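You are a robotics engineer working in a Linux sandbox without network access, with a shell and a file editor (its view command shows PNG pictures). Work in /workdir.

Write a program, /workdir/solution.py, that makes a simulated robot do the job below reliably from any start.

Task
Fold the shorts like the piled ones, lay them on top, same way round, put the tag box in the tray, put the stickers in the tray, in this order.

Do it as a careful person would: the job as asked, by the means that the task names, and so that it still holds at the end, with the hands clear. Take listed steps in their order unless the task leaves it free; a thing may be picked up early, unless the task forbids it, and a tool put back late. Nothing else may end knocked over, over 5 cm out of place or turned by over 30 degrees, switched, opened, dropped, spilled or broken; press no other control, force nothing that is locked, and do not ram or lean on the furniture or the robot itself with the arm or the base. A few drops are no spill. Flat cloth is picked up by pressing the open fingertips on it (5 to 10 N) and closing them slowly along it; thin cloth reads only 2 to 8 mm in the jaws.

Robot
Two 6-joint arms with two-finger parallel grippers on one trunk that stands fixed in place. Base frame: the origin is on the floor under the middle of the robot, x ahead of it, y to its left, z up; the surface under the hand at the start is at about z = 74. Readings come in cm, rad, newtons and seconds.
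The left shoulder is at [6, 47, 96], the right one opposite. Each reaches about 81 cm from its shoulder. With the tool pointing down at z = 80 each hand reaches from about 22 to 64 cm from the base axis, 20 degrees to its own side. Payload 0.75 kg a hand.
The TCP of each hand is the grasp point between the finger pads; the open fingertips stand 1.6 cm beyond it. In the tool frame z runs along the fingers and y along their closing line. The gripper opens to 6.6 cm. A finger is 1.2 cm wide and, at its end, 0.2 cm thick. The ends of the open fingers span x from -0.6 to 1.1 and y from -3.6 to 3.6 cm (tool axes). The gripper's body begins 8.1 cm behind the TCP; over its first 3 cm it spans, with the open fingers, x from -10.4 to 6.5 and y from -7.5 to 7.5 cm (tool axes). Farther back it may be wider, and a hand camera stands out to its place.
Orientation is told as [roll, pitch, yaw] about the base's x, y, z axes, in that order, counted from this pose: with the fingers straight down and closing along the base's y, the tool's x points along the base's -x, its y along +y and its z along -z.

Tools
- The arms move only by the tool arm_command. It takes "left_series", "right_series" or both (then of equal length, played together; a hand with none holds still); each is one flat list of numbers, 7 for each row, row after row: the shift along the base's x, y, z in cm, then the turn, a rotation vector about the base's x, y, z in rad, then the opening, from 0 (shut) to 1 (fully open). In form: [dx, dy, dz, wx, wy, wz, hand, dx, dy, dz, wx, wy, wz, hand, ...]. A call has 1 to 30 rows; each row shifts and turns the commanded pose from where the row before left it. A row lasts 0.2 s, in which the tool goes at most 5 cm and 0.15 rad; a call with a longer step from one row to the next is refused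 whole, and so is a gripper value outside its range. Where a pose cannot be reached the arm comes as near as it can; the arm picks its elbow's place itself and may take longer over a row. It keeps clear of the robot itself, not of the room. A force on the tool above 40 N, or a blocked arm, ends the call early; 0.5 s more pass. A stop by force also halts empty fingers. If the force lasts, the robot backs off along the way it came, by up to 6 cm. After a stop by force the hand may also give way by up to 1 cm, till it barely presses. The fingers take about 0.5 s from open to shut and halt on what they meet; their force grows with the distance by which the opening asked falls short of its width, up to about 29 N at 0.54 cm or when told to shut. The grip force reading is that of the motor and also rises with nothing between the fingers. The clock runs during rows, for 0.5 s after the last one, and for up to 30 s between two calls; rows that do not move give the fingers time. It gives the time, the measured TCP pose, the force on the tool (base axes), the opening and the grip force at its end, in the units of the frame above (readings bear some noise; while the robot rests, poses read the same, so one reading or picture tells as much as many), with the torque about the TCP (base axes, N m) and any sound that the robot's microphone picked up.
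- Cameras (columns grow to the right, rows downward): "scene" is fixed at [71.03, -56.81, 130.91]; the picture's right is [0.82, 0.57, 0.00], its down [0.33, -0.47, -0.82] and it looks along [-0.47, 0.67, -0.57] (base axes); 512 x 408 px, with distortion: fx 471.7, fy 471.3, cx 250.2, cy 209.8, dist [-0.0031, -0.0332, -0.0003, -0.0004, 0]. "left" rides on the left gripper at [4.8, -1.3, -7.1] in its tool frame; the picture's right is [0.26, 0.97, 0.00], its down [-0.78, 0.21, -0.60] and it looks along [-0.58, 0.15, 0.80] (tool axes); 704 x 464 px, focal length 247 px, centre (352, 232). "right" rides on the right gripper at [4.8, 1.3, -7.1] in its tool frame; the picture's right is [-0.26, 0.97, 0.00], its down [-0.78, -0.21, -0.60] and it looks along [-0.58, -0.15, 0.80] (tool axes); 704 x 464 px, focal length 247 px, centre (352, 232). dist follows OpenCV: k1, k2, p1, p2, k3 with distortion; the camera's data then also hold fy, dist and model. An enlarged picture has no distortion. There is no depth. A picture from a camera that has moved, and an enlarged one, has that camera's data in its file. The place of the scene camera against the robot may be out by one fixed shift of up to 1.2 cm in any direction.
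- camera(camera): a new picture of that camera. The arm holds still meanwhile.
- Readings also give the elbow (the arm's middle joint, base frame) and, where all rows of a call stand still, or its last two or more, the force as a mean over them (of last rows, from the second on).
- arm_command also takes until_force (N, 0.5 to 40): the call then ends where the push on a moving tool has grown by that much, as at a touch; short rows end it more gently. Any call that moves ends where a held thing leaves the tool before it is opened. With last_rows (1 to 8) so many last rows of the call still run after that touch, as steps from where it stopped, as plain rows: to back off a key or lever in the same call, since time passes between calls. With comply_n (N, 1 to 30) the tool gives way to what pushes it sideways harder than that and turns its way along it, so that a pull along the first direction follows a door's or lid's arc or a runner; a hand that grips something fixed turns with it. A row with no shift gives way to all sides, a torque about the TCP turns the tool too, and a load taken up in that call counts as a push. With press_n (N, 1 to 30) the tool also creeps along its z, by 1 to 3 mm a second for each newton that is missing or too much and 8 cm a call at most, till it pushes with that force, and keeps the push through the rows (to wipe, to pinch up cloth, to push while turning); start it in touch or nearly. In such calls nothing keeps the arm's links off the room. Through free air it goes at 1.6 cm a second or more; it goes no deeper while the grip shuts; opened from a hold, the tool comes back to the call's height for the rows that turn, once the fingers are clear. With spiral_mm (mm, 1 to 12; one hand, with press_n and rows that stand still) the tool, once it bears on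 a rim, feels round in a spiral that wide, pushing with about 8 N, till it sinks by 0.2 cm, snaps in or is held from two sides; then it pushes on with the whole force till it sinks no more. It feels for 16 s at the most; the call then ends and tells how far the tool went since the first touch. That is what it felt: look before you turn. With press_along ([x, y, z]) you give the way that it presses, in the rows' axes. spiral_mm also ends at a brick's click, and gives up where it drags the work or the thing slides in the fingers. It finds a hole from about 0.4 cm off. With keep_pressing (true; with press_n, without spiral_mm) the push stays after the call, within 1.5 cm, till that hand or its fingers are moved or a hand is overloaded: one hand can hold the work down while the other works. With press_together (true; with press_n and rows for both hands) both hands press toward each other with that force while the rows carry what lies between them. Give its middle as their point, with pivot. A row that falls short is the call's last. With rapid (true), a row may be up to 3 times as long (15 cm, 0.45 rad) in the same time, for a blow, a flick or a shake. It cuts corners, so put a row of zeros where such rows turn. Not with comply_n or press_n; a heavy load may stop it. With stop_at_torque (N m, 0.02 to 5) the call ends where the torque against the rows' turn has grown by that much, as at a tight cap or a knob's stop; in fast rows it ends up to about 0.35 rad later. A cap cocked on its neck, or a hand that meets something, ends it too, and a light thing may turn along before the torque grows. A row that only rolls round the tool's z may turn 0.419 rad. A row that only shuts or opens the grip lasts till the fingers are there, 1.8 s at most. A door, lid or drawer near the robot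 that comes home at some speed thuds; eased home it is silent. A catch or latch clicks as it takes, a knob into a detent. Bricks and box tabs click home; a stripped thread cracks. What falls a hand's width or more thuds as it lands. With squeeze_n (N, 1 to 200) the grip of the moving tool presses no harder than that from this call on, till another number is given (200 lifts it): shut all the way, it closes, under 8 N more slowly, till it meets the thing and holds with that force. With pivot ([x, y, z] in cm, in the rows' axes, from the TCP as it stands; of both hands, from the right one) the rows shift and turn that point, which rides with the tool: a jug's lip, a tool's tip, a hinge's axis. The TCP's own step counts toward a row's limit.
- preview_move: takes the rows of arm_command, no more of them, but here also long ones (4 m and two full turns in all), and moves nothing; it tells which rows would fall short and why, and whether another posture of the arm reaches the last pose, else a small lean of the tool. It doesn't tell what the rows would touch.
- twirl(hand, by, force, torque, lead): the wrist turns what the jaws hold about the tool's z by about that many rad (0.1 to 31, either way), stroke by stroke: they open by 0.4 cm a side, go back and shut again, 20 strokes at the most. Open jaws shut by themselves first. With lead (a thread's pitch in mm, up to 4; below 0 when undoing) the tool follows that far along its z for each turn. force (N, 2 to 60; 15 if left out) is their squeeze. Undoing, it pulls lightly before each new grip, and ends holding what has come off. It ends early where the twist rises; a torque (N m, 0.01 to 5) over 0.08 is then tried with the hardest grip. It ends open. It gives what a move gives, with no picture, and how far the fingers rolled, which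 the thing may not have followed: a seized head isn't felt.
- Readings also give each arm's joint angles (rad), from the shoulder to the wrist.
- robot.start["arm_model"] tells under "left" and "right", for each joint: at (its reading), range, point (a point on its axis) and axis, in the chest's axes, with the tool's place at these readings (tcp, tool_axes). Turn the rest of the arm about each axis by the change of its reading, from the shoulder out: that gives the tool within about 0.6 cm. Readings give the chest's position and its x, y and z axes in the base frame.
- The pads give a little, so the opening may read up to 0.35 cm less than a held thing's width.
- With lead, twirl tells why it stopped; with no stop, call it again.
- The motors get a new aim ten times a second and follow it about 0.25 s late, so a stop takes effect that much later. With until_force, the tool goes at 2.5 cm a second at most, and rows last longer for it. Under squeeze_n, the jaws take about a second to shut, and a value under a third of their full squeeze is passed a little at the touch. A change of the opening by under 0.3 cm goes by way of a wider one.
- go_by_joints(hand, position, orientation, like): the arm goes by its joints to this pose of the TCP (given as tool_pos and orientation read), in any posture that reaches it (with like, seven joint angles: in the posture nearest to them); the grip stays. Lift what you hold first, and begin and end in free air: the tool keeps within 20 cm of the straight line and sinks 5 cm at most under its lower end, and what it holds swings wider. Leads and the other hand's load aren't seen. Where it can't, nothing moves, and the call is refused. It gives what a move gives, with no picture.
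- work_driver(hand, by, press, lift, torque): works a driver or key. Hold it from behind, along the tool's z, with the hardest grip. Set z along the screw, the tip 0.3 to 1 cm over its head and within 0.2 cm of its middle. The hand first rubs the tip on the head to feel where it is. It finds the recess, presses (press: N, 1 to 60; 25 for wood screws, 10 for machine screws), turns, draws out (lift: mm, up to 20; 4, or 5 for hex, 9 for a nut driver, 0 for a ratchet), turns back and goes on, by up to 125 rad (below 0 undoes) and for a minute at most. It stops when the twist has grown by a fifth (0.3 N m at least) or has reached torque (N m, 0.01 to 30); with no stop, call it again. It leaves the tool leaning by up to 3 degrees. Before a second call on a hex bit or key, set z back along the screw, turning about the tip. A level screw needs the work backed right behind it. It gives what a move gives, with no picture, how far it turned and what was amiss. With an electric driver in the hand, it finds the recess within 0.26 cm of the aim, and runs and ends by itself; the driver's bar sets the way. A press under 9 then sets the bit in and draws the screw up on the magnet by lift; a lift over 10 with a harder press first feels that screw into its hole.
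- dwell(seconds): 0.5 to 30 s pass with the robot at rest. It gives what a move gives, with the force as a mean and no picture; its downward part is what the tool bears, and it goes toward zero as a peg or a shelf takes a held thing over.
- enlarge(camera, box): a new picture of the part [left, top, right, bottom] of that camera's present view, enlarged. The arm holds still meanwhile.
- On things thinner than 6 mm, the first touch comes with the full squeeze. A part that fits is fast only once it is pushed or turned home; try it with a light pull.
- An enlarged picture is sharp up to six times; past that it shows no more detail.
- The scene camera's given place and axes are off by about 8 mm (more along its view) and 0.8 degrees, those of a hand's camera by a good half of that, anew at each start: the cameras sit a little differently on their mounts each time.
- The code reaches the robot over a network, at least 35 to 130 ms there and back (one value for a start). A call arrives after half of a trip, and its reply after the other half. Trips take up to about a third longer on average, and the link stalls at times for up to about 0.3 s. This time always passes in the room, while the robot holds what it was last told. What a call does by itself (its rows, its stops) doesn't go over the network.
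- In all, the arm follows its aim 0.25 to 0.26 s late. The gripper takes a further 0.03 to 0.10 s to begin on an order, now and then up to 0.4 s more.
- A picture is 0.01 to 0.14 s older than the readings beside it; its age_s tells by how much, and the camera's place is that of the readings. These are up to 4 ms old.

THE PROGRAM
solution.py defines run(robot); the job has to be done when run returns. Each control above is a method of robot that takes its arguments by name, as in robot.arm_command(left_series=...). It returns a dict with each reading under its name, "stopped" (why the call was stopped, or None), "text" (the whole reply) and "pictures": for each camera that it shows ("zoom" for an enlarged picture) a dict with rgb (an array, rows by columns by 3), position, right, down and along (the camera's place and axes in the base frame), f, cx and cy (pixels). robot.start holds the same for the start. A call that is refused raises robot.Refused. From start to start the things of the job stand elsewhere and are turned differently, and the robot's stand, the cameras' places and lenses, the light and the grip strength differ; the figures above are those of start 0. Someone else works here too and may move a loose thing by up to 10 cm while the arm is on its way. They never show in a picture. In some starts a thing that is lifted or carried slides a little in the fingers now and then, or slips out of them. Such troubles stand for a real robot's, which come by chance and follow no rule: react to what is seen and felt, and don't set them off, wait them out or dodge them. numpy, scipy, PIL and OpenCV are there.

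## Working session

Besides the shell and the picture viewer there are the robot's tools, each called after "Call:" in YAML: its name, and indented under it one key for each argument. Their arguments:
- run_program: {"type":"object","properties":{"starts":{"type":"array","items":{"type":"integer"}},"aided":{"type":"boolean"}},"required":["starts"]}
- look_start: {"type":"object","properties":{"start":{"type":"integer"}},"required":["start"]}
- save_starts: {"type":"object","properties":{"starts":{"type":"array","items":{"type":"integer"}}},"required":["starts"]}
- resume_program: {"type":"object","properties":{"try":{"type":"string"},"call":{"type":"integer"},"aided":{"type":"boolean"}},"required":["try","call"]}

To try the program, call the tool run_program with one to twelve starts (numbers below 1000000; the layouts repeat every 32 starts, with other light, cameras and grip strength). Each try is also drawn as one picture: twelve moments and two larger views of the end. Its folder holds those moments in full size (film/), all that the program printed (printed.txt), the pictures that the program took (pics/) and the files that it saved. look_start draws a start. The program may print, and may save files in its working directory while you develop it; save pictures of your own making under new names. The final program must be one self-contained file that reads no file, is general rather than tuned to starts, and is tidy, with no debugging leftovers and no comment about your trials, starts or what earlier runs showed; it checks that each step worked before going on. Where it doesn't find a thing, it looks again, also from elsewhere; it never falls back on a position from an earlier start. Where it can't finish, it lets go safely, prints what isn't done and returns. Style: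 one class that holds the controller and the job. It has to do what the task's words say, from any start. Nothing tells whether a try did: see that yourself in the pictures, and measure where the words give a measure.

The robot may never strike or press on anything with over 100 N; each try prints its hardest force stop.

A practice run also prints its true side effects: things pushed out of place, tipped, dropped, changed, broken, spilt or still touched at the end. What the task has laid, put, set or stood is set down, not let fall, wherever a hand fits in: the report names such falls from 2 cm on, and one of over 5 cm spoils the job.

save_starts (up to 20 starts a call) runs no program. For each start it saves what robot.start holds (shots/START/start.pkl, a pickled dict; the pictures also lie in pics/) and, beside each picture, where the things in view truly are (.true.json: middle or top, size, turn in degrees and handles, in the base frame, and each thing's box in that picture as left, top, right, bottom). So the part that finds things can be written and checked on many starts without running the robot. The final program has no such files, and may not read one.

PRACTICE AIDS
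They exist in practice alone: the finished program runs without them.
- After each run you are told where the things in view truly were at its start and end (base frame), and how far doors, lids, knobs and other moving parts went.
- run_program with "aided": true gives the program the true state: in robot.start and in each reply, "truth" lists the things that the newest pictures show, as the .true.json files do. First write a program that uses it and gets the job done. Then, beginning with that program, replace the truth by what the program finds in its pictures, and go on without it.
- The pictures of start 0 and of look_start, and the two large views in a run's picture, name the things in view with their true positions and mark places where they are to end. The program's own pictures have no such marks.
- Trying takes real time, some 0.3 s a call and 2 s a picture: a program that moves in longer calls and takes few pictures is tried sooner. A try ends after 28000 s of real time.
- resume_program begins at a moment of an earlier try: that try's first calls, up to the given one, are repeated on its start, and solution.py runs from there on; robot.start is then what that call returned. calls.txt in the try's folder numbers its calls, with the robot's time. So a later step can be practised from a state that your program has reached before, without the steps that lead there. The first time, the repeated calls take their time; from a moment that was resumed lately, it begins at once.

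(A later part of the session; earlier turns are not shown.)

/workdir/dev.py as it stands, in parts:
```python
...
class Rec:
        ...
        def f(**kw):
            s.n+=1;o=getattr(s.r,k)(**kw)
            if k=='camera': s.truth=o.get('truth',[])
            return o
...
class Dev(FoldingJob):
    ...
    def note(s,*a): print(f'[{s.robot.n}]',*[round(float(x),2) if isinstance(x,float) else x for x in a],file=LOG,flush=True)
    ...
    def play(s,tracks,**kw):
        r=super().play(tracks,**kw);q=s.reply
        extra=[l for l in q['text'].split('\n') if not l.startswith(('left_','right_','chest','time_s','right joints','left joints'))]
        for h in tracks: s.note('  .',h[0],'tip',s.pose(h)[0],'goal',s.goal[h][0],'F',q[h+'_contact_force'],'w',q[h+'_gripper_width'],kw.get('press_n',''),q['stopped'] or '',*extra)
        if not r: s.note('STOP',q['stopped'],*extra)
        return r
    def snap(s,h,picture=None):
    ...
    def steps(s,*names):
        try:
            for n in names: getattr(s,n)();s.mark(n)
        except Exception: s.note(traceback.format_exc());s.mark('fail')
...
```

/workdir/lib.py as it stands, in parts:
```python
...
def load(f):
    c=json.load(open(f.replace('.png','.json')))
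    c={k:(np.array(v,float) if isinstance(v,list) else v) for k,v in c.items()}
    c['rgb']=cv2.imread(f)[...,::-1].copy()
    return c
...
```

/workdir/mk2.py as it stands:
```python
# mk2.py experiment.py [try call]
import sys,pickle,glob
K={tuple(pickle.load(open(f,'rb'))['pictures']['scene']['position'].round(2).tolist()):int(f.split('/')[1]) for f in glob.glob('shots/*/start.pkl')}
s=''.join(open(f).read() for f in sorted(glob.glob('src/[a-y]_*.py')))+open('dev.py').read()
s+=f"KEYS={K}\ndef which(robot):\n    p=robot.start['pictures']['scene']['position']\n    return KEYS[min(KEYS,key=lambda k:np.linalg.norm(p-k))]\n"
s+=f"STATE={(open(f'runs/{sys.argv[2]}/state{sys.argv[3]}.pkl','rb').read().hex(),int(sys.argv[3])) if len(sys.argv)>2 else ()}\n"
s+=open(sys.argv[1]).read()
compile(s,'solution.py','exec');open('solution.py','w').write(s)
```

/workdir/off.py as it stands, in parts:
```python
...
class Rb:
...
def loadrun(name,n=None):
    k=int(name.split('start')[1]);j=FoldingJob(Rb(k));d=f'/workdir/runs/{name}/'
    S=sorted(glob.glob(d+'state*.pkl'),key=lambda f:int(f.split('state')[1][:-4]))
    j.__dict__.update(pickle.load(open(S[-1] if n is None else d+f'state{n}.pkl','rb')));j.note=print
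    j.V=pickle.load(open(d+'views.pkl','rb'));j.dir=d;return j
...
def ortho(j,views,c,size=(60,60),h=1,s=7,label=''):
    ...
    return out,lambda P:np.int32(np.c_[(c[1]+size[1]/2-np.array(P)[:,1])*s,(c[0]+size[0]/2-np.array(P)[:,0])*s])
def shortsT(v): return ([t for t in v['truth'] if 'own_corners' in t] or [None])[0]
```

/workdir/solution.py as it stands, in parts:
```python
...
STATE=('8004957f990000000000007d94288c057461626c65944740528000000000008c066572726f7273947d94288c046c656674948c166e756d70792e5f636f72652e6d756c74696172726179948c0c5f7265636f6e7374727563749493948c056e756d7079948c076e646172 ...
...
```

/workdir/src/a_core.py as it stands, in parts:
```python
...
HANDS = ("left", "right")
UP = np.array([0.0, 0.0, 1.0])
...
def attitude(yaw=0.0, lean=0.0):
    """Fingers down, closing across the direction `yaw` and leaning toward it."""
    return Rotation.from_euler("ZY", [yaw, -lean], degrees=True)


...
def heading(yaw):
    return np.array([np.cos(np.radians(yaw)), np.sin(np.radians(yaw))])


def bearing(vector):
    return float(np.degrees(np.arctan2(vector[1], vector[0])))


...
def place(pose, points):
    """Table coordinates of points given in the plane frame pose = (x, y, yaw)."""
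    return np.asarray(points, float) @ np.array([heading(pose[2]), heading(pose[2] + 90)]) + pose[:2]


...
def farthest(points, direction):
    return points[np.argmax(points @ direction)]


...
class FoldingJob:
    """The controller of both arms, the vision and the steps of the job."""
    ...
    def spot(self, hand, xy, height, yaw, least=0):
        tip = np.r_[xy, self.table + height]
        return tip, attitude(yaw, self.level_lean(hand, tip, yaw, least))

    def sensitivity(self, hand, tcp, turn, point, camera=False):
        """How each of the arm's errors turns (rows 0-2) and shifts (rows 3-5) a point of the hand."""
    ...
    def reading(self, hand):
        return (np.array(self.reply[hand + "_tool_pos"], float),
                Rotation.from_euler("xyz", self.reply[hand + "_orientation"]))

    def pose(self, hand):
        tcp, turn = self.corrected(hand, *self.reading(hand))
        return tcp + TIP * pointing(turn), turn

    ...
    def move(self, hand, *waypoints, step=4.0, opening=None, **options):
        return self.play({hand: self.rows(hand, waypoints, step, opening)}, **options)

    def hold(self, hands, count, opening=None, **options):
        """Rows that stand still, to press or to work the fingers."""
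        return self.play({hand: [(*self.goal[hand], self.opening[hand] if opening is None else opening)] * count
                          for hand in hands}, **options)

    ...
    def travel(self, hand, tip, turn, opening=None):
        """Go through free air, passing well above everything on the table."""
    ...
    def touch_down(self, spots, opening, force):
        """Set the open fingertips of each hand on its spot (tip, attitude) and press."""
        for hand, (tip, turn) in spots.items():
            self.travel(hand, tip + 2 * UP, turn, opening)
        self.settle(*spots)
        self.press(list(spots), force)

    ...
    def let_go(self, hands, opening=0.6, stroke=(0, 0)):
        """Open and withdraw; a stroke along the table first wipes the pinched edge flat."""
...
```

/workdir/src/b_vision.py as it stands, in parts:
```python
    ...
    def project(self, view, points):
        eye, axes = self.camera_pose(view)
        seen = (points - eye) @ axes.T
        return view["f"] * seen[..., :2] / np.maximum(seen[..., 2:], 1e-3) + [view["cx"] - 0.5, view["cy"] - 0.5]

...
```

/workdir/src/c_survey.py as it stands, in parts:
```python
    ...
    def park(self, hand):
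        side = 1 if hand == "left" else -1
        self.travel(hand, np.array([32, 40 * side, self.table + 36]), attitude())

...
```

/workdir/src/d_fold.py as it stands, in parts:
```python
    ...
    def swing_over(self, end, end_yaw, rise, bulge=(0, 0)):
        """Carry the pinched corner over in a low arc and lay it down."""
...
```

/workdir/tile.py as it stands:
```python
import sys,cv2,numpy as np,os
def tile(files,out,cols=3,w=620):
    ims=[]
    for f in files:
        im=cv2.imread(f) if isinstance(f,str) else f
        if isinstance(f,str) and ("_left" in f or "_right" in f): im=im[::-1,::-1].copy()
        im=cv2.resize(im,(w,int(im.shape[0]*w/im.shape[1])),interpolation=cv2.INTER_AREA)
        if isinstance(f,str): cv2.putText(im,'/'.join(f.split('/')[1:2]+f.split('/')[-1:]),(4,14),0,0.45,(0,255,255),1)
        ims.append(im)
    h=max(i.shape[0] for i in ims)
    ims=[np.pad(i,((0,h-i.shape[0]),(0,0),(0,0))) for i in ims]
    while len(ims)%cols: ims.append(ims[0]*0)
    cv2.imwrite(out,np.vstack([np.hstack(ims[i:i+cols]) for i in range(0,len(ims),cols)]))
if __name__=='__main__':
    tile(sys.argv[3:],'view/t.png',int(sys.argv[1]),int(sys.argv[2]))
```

View /workdir/view/t.png

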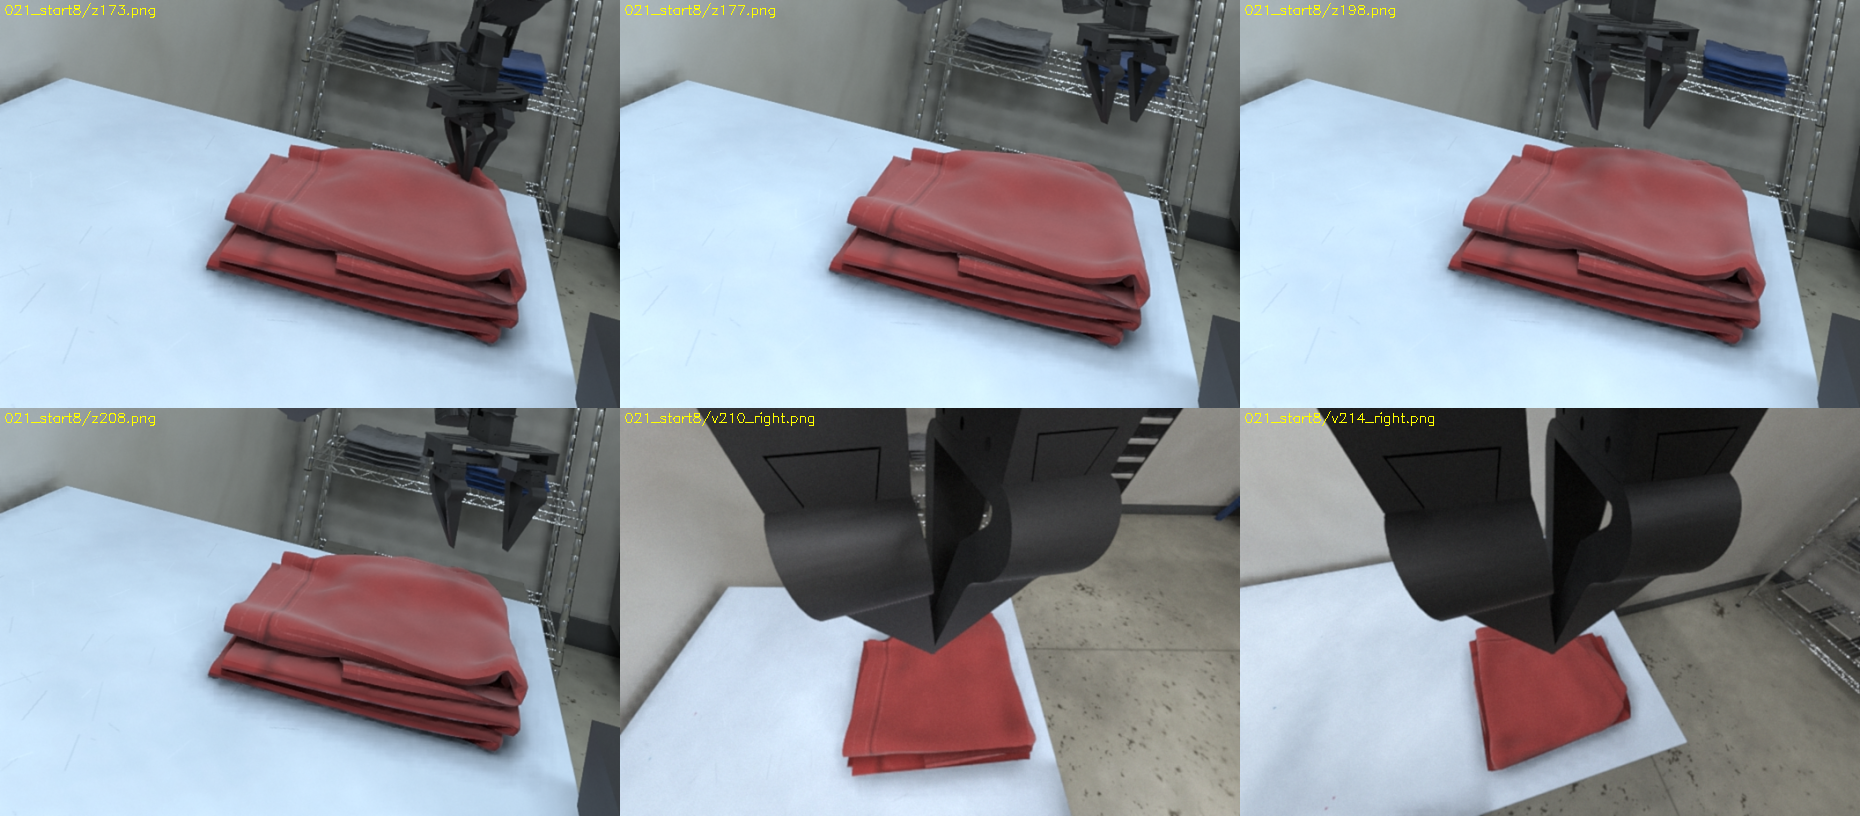

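```bash
cd /workdir && cat > stages.py <<'EOF'
# stages.py RUN_startK... : ortho of every watch after the survey
from off import *
ims=[];cols=0
for name in sys.argv[1:]:
    j=loadrun(name);S=sorted(int(f.split('state')[1][:-4]) for f in glob.glob(j.dir+'state*.pkl'))
    V=[v for v in j.V if v['n']>S[0] or j.V[0]['n']>5];row=[]
    for i in range(0,len(V)-3,4):
        T=shortsT(V[i+3]) or shortsT(V[i]);P=np.array(T['own_corners']+[T['neck']]);c=np.array(T['middle'][:2])
        im,px=ortho(j,[V[i+k] for k in(2,3,0,1)],c,(62,56),1 if T['middle'][2]<77 else 4.2,6.5,f"{name} {V[i]['n']}");row.append(im)
        for p,q,col in zip(px(P),P,[(0,255,0),(255,0,0),(255,0,0),(0,255,0),(0,255,255)]): cv2.circle(im,tuple(p),3,col,-1);cv2.putText(im,f'{q[2]-74:.1f}',tuple(p+[4,0]),0,0.4,col,1)
    ims.append(row);cols=max(cols,len(row))
tile([r[i] if i<len(r) else r[0]*0 for r in ims for i in range(cols)],'view/t.png',cols,ims[0][0].shape[1])
EOF
ls runs | tail -26 | tr '\n' ' '; python3 -c "
import pickle;V=pickle.load(open('runs/020_start8/views.pkl','rb'));[print(t) for t in V[-1]['truth']]"; python3 stages.py 018_start8 018_start0 017_start0
```

```text
016_start7 016_start8 016_start9 017_start0 017_start1 017_start10 017_start12 017_start14 017_start2 017_start26 017_start28 017_start6 017_start8 018_start0 018_start1 018_start10 018_start12 018_start14 018_start2 018_start26 018_start28 018_start6 018_start8 019_start8 020_start8 021_start8 {'name': 'red shorts', 'centre': [32.4, -80.9, 78.2], 'corners': [[47.0, -66.6, 78.4], [19.4, -70.0, 78.9], [24.3, -98.1, 77.5], [41.6, -97.1, 77.4]], 'top_z': 80.8, 'own_corners': [[36.7, -88.7, 78.2], [41.6, -97.1, 77.4], [49.0, -86.2, 77.5], [46.7, -84.6, 79.5]], 'lies_open': 0.32, 'neck': [47.0, -66.6, 78.4]}
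{'name': 'tag box', 'centre': [28.0, 23.1, 75.4], 'size': [7.0, 4.5, 2.8], 'yaw': 15.0, 'tilt': 0, 'foot_top_z': [74.0, 76.8]}
{'name': 'order tray', 'top': [43.0, 11.0, 74.4], 'size': [15.4, 12.4], 'yaw': -90.0}
{'name': 'stickers', 'centre': [24.3, 9.8, 75.3], 'size': [5.4, 5.4, 2.6], 'yaw': -157.0, 'tilt': 0, 'foot_top_z': [74.0, 76.6]}
{'name': 'folded red shorts', 'centre': [35.3, -82.9, 76.4], 'size': [31.7, 27.8, 1.6], 'yaw': -86.0, 'tilt': 0, 'foot_top_z': [75.6, 77.2]}
{'name': 'folded red shorts', 'centre': [34.7, -84.0, 74.8], 'size': [31.7, 27.8, 1.6], 'yaw': -89.0, 'tilt': 0, 'foot_top_z': [73.7, 75.8]}
{'name': 'tray', 'centre': [43.0, 11.0, 76.0], 'size': [16.0, 13.0, 4.0], 'yaw': -90.0, 'tilt': 0, 'foot_top_z': [74.0, 78.0]}Traceback (most recent call last):
  File "/workdir/stages.py", line 8, in <module>
    T=shortsT(V[i+3]) or shortsT(V[i]);P=np.array(T['own_corners']+[T['neck']]);c=np.array(T['middle'][:2])
                                                                                           ~^^^^^^^^^^
KeyError: 'middle'
```

View /workdir/view/t.png

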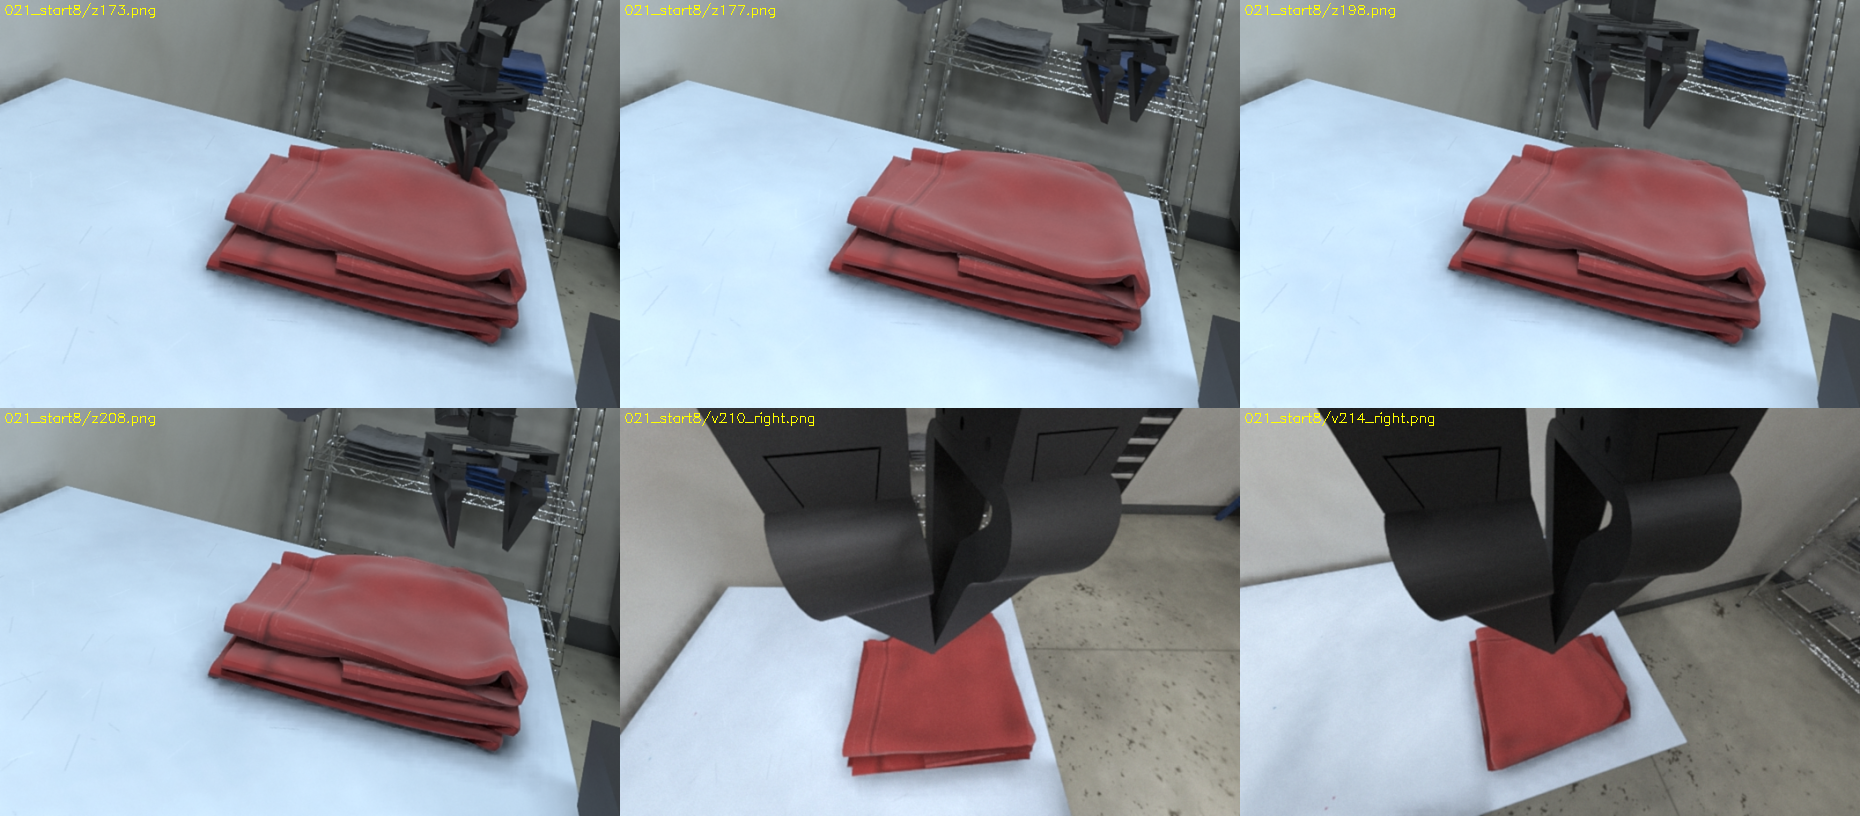

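```bash
cd /workdir && sed -i "s/'middle'/'centre'/g; s/,6.5,/,5.5,/" stages.py && rm view/t.png && python3 stages.py 018_start8 018_start0 017_start0
```

```text
(no output)
```

View /workdir/view/t.png

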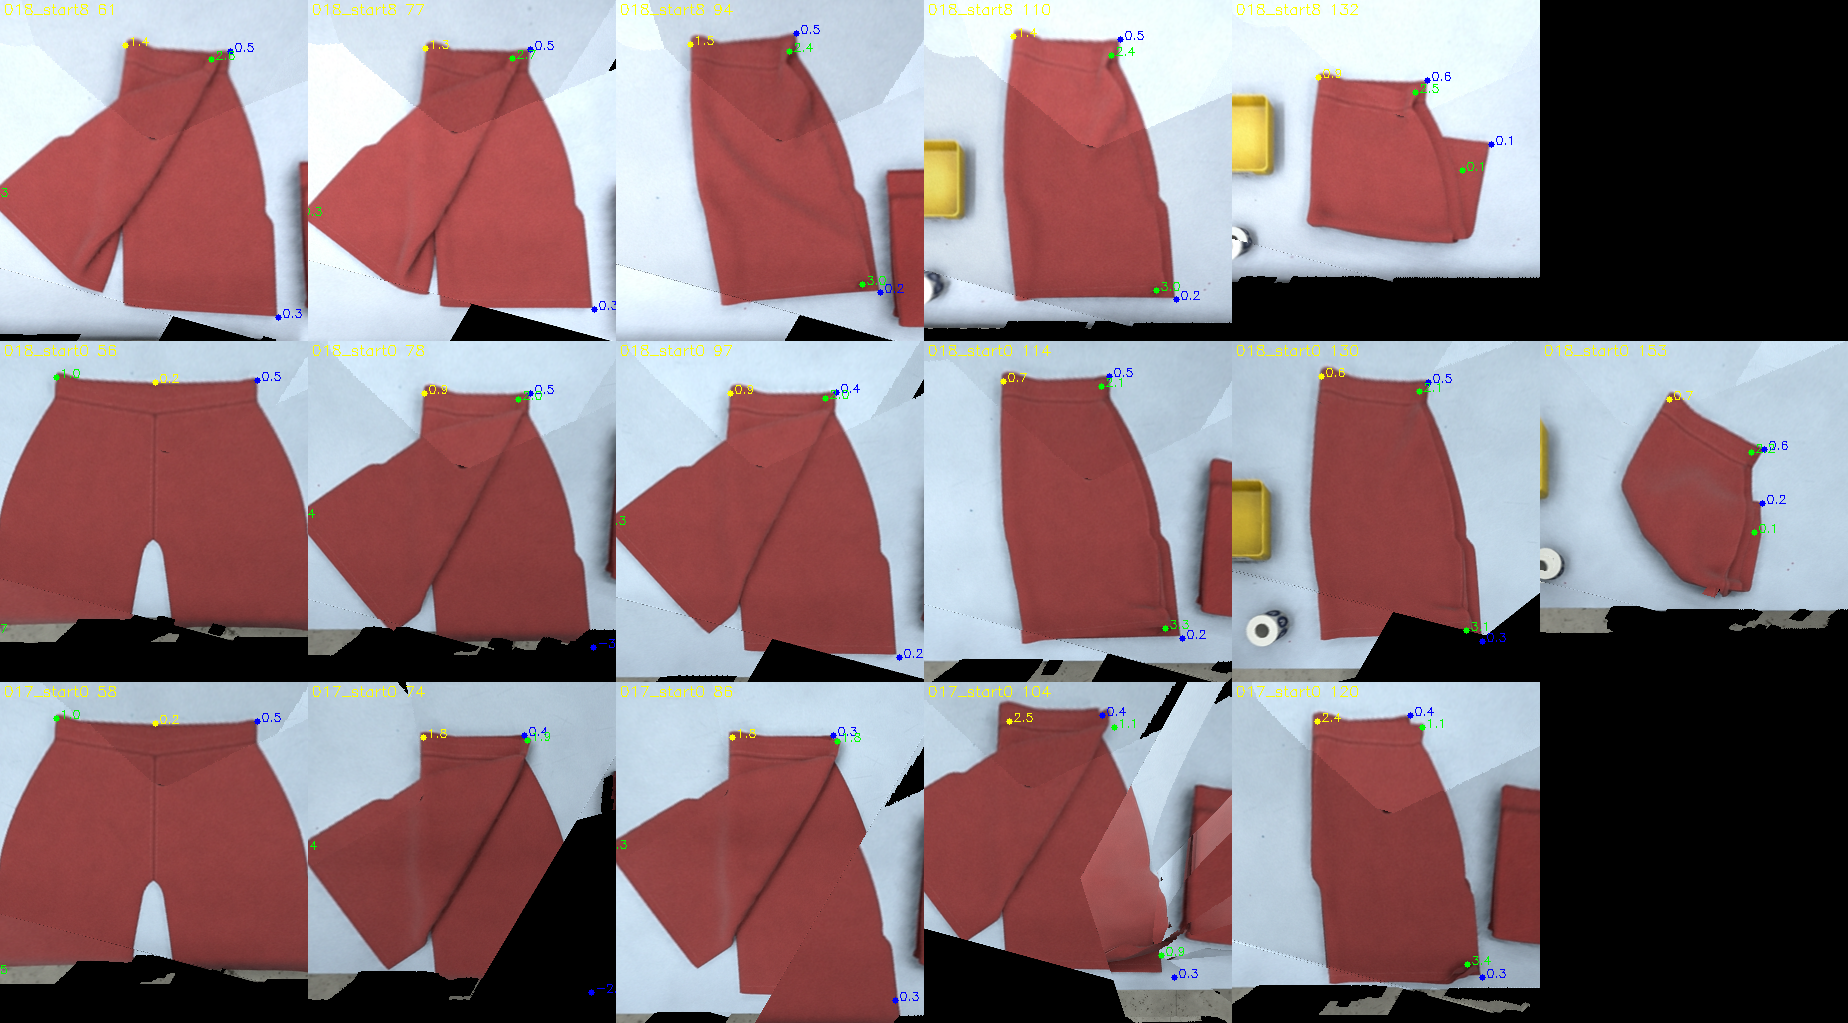

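```bash
cd /workdir && ls runs/018_start0/state*; python3 - <<'EOF'
s=open('/workdir/dev.py').read()
s+='''    def zoom(s,point,half=20,c='left'):
        v=s.robot.camera(camera=c)['pictures'][c];v=dict(v,hand=c,sensitivity=s.sensitivity(c,*s.reading(c),np.array(v['position']),camera=True))
        u=s.project(v,np.array(point,float));r=half*v['f']/((point-v['position'])@v['along'])
        z=s.robot.enlarge(camera=c,box=[int(x) for x in np.clip((u[0]-r,u[1]-r*.66,u[0]+r,u[1]+r*.66),0,(703,463,703,463))])['pictures']['zoom']['rgb'];cv2.imwrite(f'z{s.robot.n:03d}.png',z[::-1,::-1,::-1])
        for t in s.robot.truth:
            if 'own_corners' in t: s.note('T',t['own_corners'],t['neck'],t['top_z'])
    def own(s,c='right'):
        z=s.robot.camera(camera=c)['pictures'][c]['rgb'];cv2.imwrite(f'z{s.robot.n:03d}.png',z[::-1,::-1,::-1])
'''
open('/workdir/dev.py','w').write(s)
EOF
cat > x5.py <<'EOF'
def run(robot):
    j=self=Dev(robot,*STATE);j.P={}
    tip = farthest(self.outline, heading(self.lie[2] + 90))
    edge = bearing(place(self.lie, [self.length, -self.waist_width]) - tip)
    end_edge = self.lie[2] + bearing([self.length, self.hem_width - self.waist_width])
    corner = place(np.r_[tip, edge], [0.8, -1.2])
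    yaw = 15
    self.touch_down({"right": self.spot("right", corner, 0.4, yaw)}, 0.65, 6);j.own()
    self.play({'right': [(*self.goal['right'], .65 * part) for part in (0.75, 0.5, 0.25, 0, 0)]}, press_n=6, press_along=[0, 0, -1]);j.hold(['right'],2,opening=0);j.own()
    end=place(self.lie, [1.5, 0 - self.hem_width])
    self.swing_over(end, edge + end_edge - yaw, 11)
    j.travel('left',np.array([42,-14,97.]),attitude(-105,50),0)
    E=np.r_[end+[2,2],76]
    j.zoom(E,12);j.own()
    j.hold(['right'],2,opening=.5);j.zoom(E,12)
    t,R=j.goal['right'];j.move('right',(t-1.0*UP,R),(t-1.0*UP+np.r_[6*heading(-130),0],R),step=1);j.zoom(E,12)
    j.let_go(['right']);j.zoom(E,12)
    j.park('left');j.steps('find_half')
EOF
python3 mk2.py x5.py 018_start0 103
```

```text
runs/018_start0/state103.pkl
runs/018_start0/state120.pkl
runs/018_start0/state136.pkl
runs/018_start0/state160.pkl
runs/018_start0/state47.pkl
runs/018_start0/state62.pkl
runs/018_start0/state84.pkl
```

Call:
resume_program:
  try: "018_start0"
  call: 103
  aided: true

```text
start 0: the program ran to its end; ended at 200 s after 35 calls; force stops 0; side effects: none; picture: runs/022_start0/film.png
truly, at the start (base frame, cm): red shorts middle [48.8, -23.0, 74.3], its own corners (two of the hem, then the upper outer ends) [[25.0, 8.7, 74.6], [25.0, -54.7, 74.6], [73.0, -42.8, 74.7], [72.9, -3.5, 75.1]], the middle of its top edge [73.0, -23.0, 74.2], 100% lying open; tag box middle [33.8, 28.2, 75.4], turned 61.0 degrees; order tray top [48.0, 21.0, 74.4], turned -90.0 degrees; stickers middle [29.5, 12.9, 75.3], turned 176.0 degrees; tray middle [48.0, 21.0, 76.0], turned -90.0 degrees
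truly, at the end (base frame, cm): red shorts middle [47.8, -36.9, 74.5], its own corners (two of the hem, then the upper outer ends) [[26.3, -55.5, 75.7], [25.9, -57.0, 74.2], [72.7, -41.0, 74.5], [70.8, -39.7, 76.0]], the middle of its top edge [70.6, -21.7, 74.9], 53% lying open; tag box middle [33.8, 28.2, 75.4], turned 61.0 degrees; order tray top [48.0, 21.0, 74.4], turned -90.0 degrees; stickers middle [29.5, 12.9, 75.3], turned 176.0 degrees; tray middle [48.0, 21.0, 76.0], turned -90.0 degrees
```

```bash
cd /workdir && R=runs/022_start0; rm view/t.png; python3 tile.py 4 480 $R/z*.png; cut -c1-150 $R/log.txt | grep -v ' \. l'
```

```text
[104]   . r tip [49.7 -0.4 76.1] goal [49.9 -0.2 76.4] F [-0.2, -0.1, 2.2] w 4.3  
[105]   . r tip [49.8 -0.4 75.8] goal [49.9 -0.2 76.4] F [-5.3, -4.6, 1.4] w 4.3  
[106]   . r tip [49.9 -0.2 76.3] goal [49.9 -0.2 76.4] F [-10.4, -12.9, 1.1] w 4.3  
[107]   . r tip [50.2  0.1 74.5] goal [49.9 -0.2 74.5] F [-3.3, -4.8, 8.3] w 4.31 6 
[108]   . r tip [50.2  0.1 74.5] goal [49.9 -0.2 74.5] F [-2.0, -2.6, 7.5] w 4.31 6 
[110]   . r tip [50.6  0.2 74.5] goal [49.9 -0.2 74.5] F [-3.9, -5.0, 9.8] w 0.26 6 
[111]   . r tip [50.6  0.2 74.5] goal [49.9 -0.2 74.5] F [-3.8, -4.7, 9.9] w 0.26  
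[114]   . r tip [ 28.2 -51.1  75.8] goal [ 28.1 -51.9  76. ] F [1.0, -0.5, 2.0] w 0.2  
[115]   . r tip [ 28.  -51.7  75.8] goal [ 28.1 -51.9  76. ] F [-1.6, 1.9, 1.8] w 0.2  
[118] T [[28.5, -52.9, 76.3], [26.2, -54.5, 74.2], [73.6, -40.7, 74.5], [71.8, -39.2, 76.0]] [72.4, -21.3, 74.8] 77.1
[120]   . r tip [ 27.9 -51.8  75.8] goal [ 28.1 -51.9  76. ] F [-3.3, 1.4, 1.7] w 3.3  
[122] T [[29.8, -51.8, 76.6], [26.2, -54.6, 74.2], [73.6, -40.7, 74.5], [71.8, -39.2, 76.0]] [72.4, -21.3, 74.8] 76.8
[123]   . r tip [ 24.2 -56.3  74.7] goal [ 24.3 -56.5  75. ] F [4.9, -1.6, -4.6] w 3.3  
[125] T [[26.4, -55.6, 75.5], [25.9, -57.0, 74.2], [72.7, -41.0, 74.5], [70.8, -39.7, 76.0]] [70.6, -21.7, 74.9] 76.7
[126]   . r tip [ 24.2 -56.3  74.6] goal [ 24.3 -56.5  75. ] F [4.1, -2.7, -4.9] w 4.0  
[127]   . r tip [ 23.8 -56.3  84.4] goal [ 24.3 -56.5  85. ] F [0.1, -1.1, -5.9] w 4.0  
[129] T [[26.3, -55.5, 75.7], [25.9, -57.0, 74.2], [72.7, -41.0, 74.5], [70.8, -39.7, 76.0]] [70.6, -21.7, 74.9] 76.7
[131]   . r tip [ 50.9 -45.3 107.1] goal [ 51.  -45.1 108. ] F [-10.0, -0.8, -4.9] w 0.0  
[132] T [[26.3, -55.5, 75.7], [25.9, -57.0, 74.2], [72.7, -41.0, 74.5], [70.8, -39.7, 76.0]] [70.6, -21.7, 74.9] 76.7
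[133]   . r tip [ 50.9 -45.2 107.2] goal [ 51.  -45.1 108. ] F [-5.8, 0.0, -3.0] w 6.6  
[135]   . r tip [ 37.6 -33.  113.3] goal [ 37.  -33.1 114. ] F [7.9, 3.0, 4.1] w 0.0  
[137]   . r tip [ 37.4 -33.  113.3] goal [ 37.  -33.1 114. ] F [8.4, 3.2, 5.1] w 6.6  
[138] folded half [ 23.7 -24.8   4.4] [-0.7 -0.4 -0.1  0.5  0.8]
[138] ===== find_half 200.0
```

View /workdir/view/t.png

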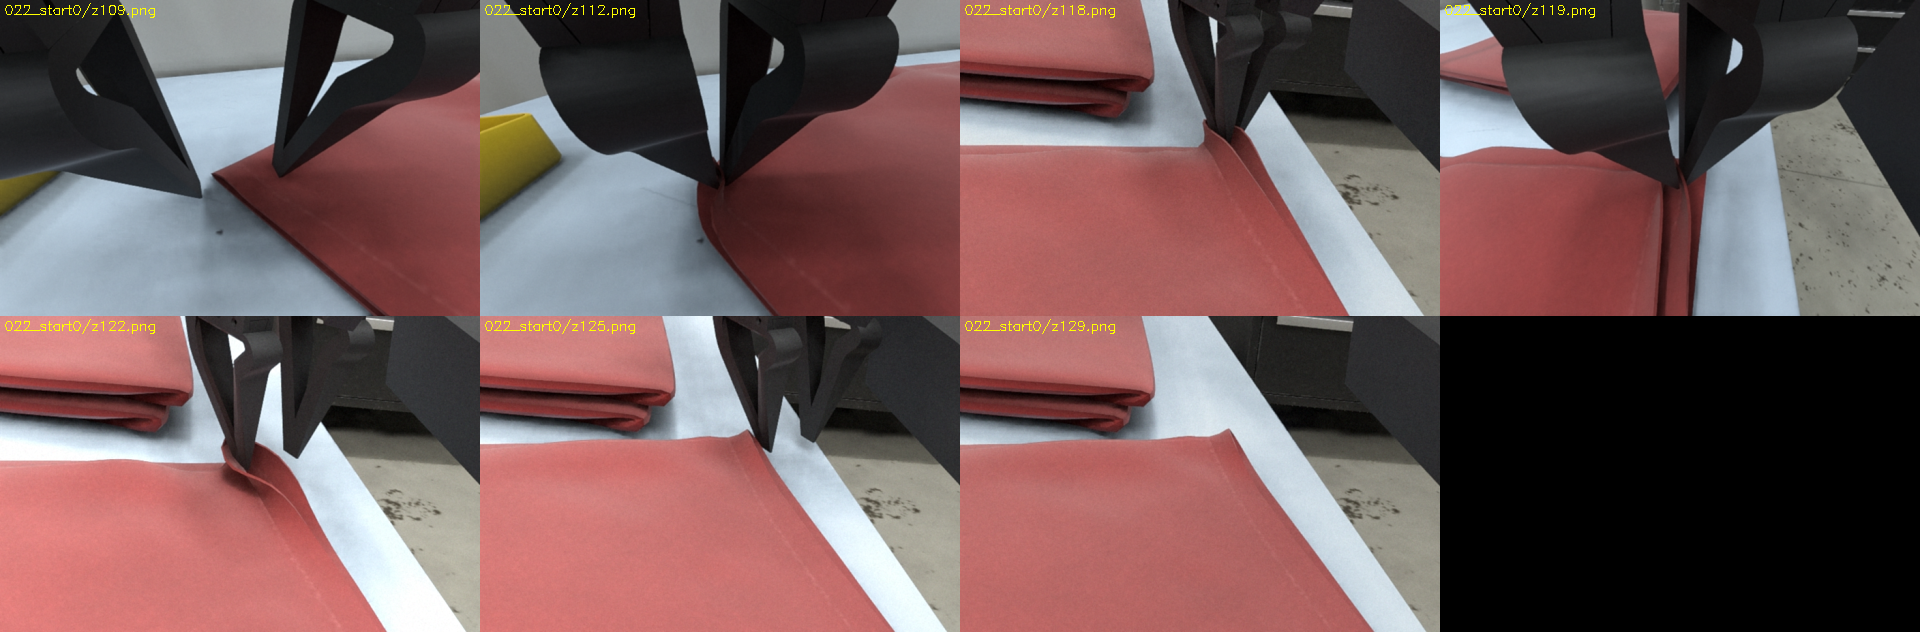

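```bash
cd /workdir && python3 - <<'EOF'
from off import *
ims=[]
for k in (0,3,8,14,19,27):
  for h in HANDS:
    j=FoldingJob(Rb(k));v=j.snap(h,j.robot.start['pictures'][h]);tip,R=j.pose(h)
    im=cv2.resize(v['rgb'][130:330,220:500,::-1],None,fx=2,fy=2,interpolation=cv2.INTER_CUBIC)
    for s in(-3.3,3.3):
        u=j.project(v,tip+R.apply([0,s,0]));cv2.circle(im,tuple(np.int32((u+.5-[220,130])*2)),3,(0,255,0),-1)
    cv2.putText(im,f"{k} {h} f={v['f']:.0f}",(3,390),0,.6,(255,0,0),2);ims.append(im)
tile(ims,'view/t.png',4,460)
EOF
```

```text
(no output)
```

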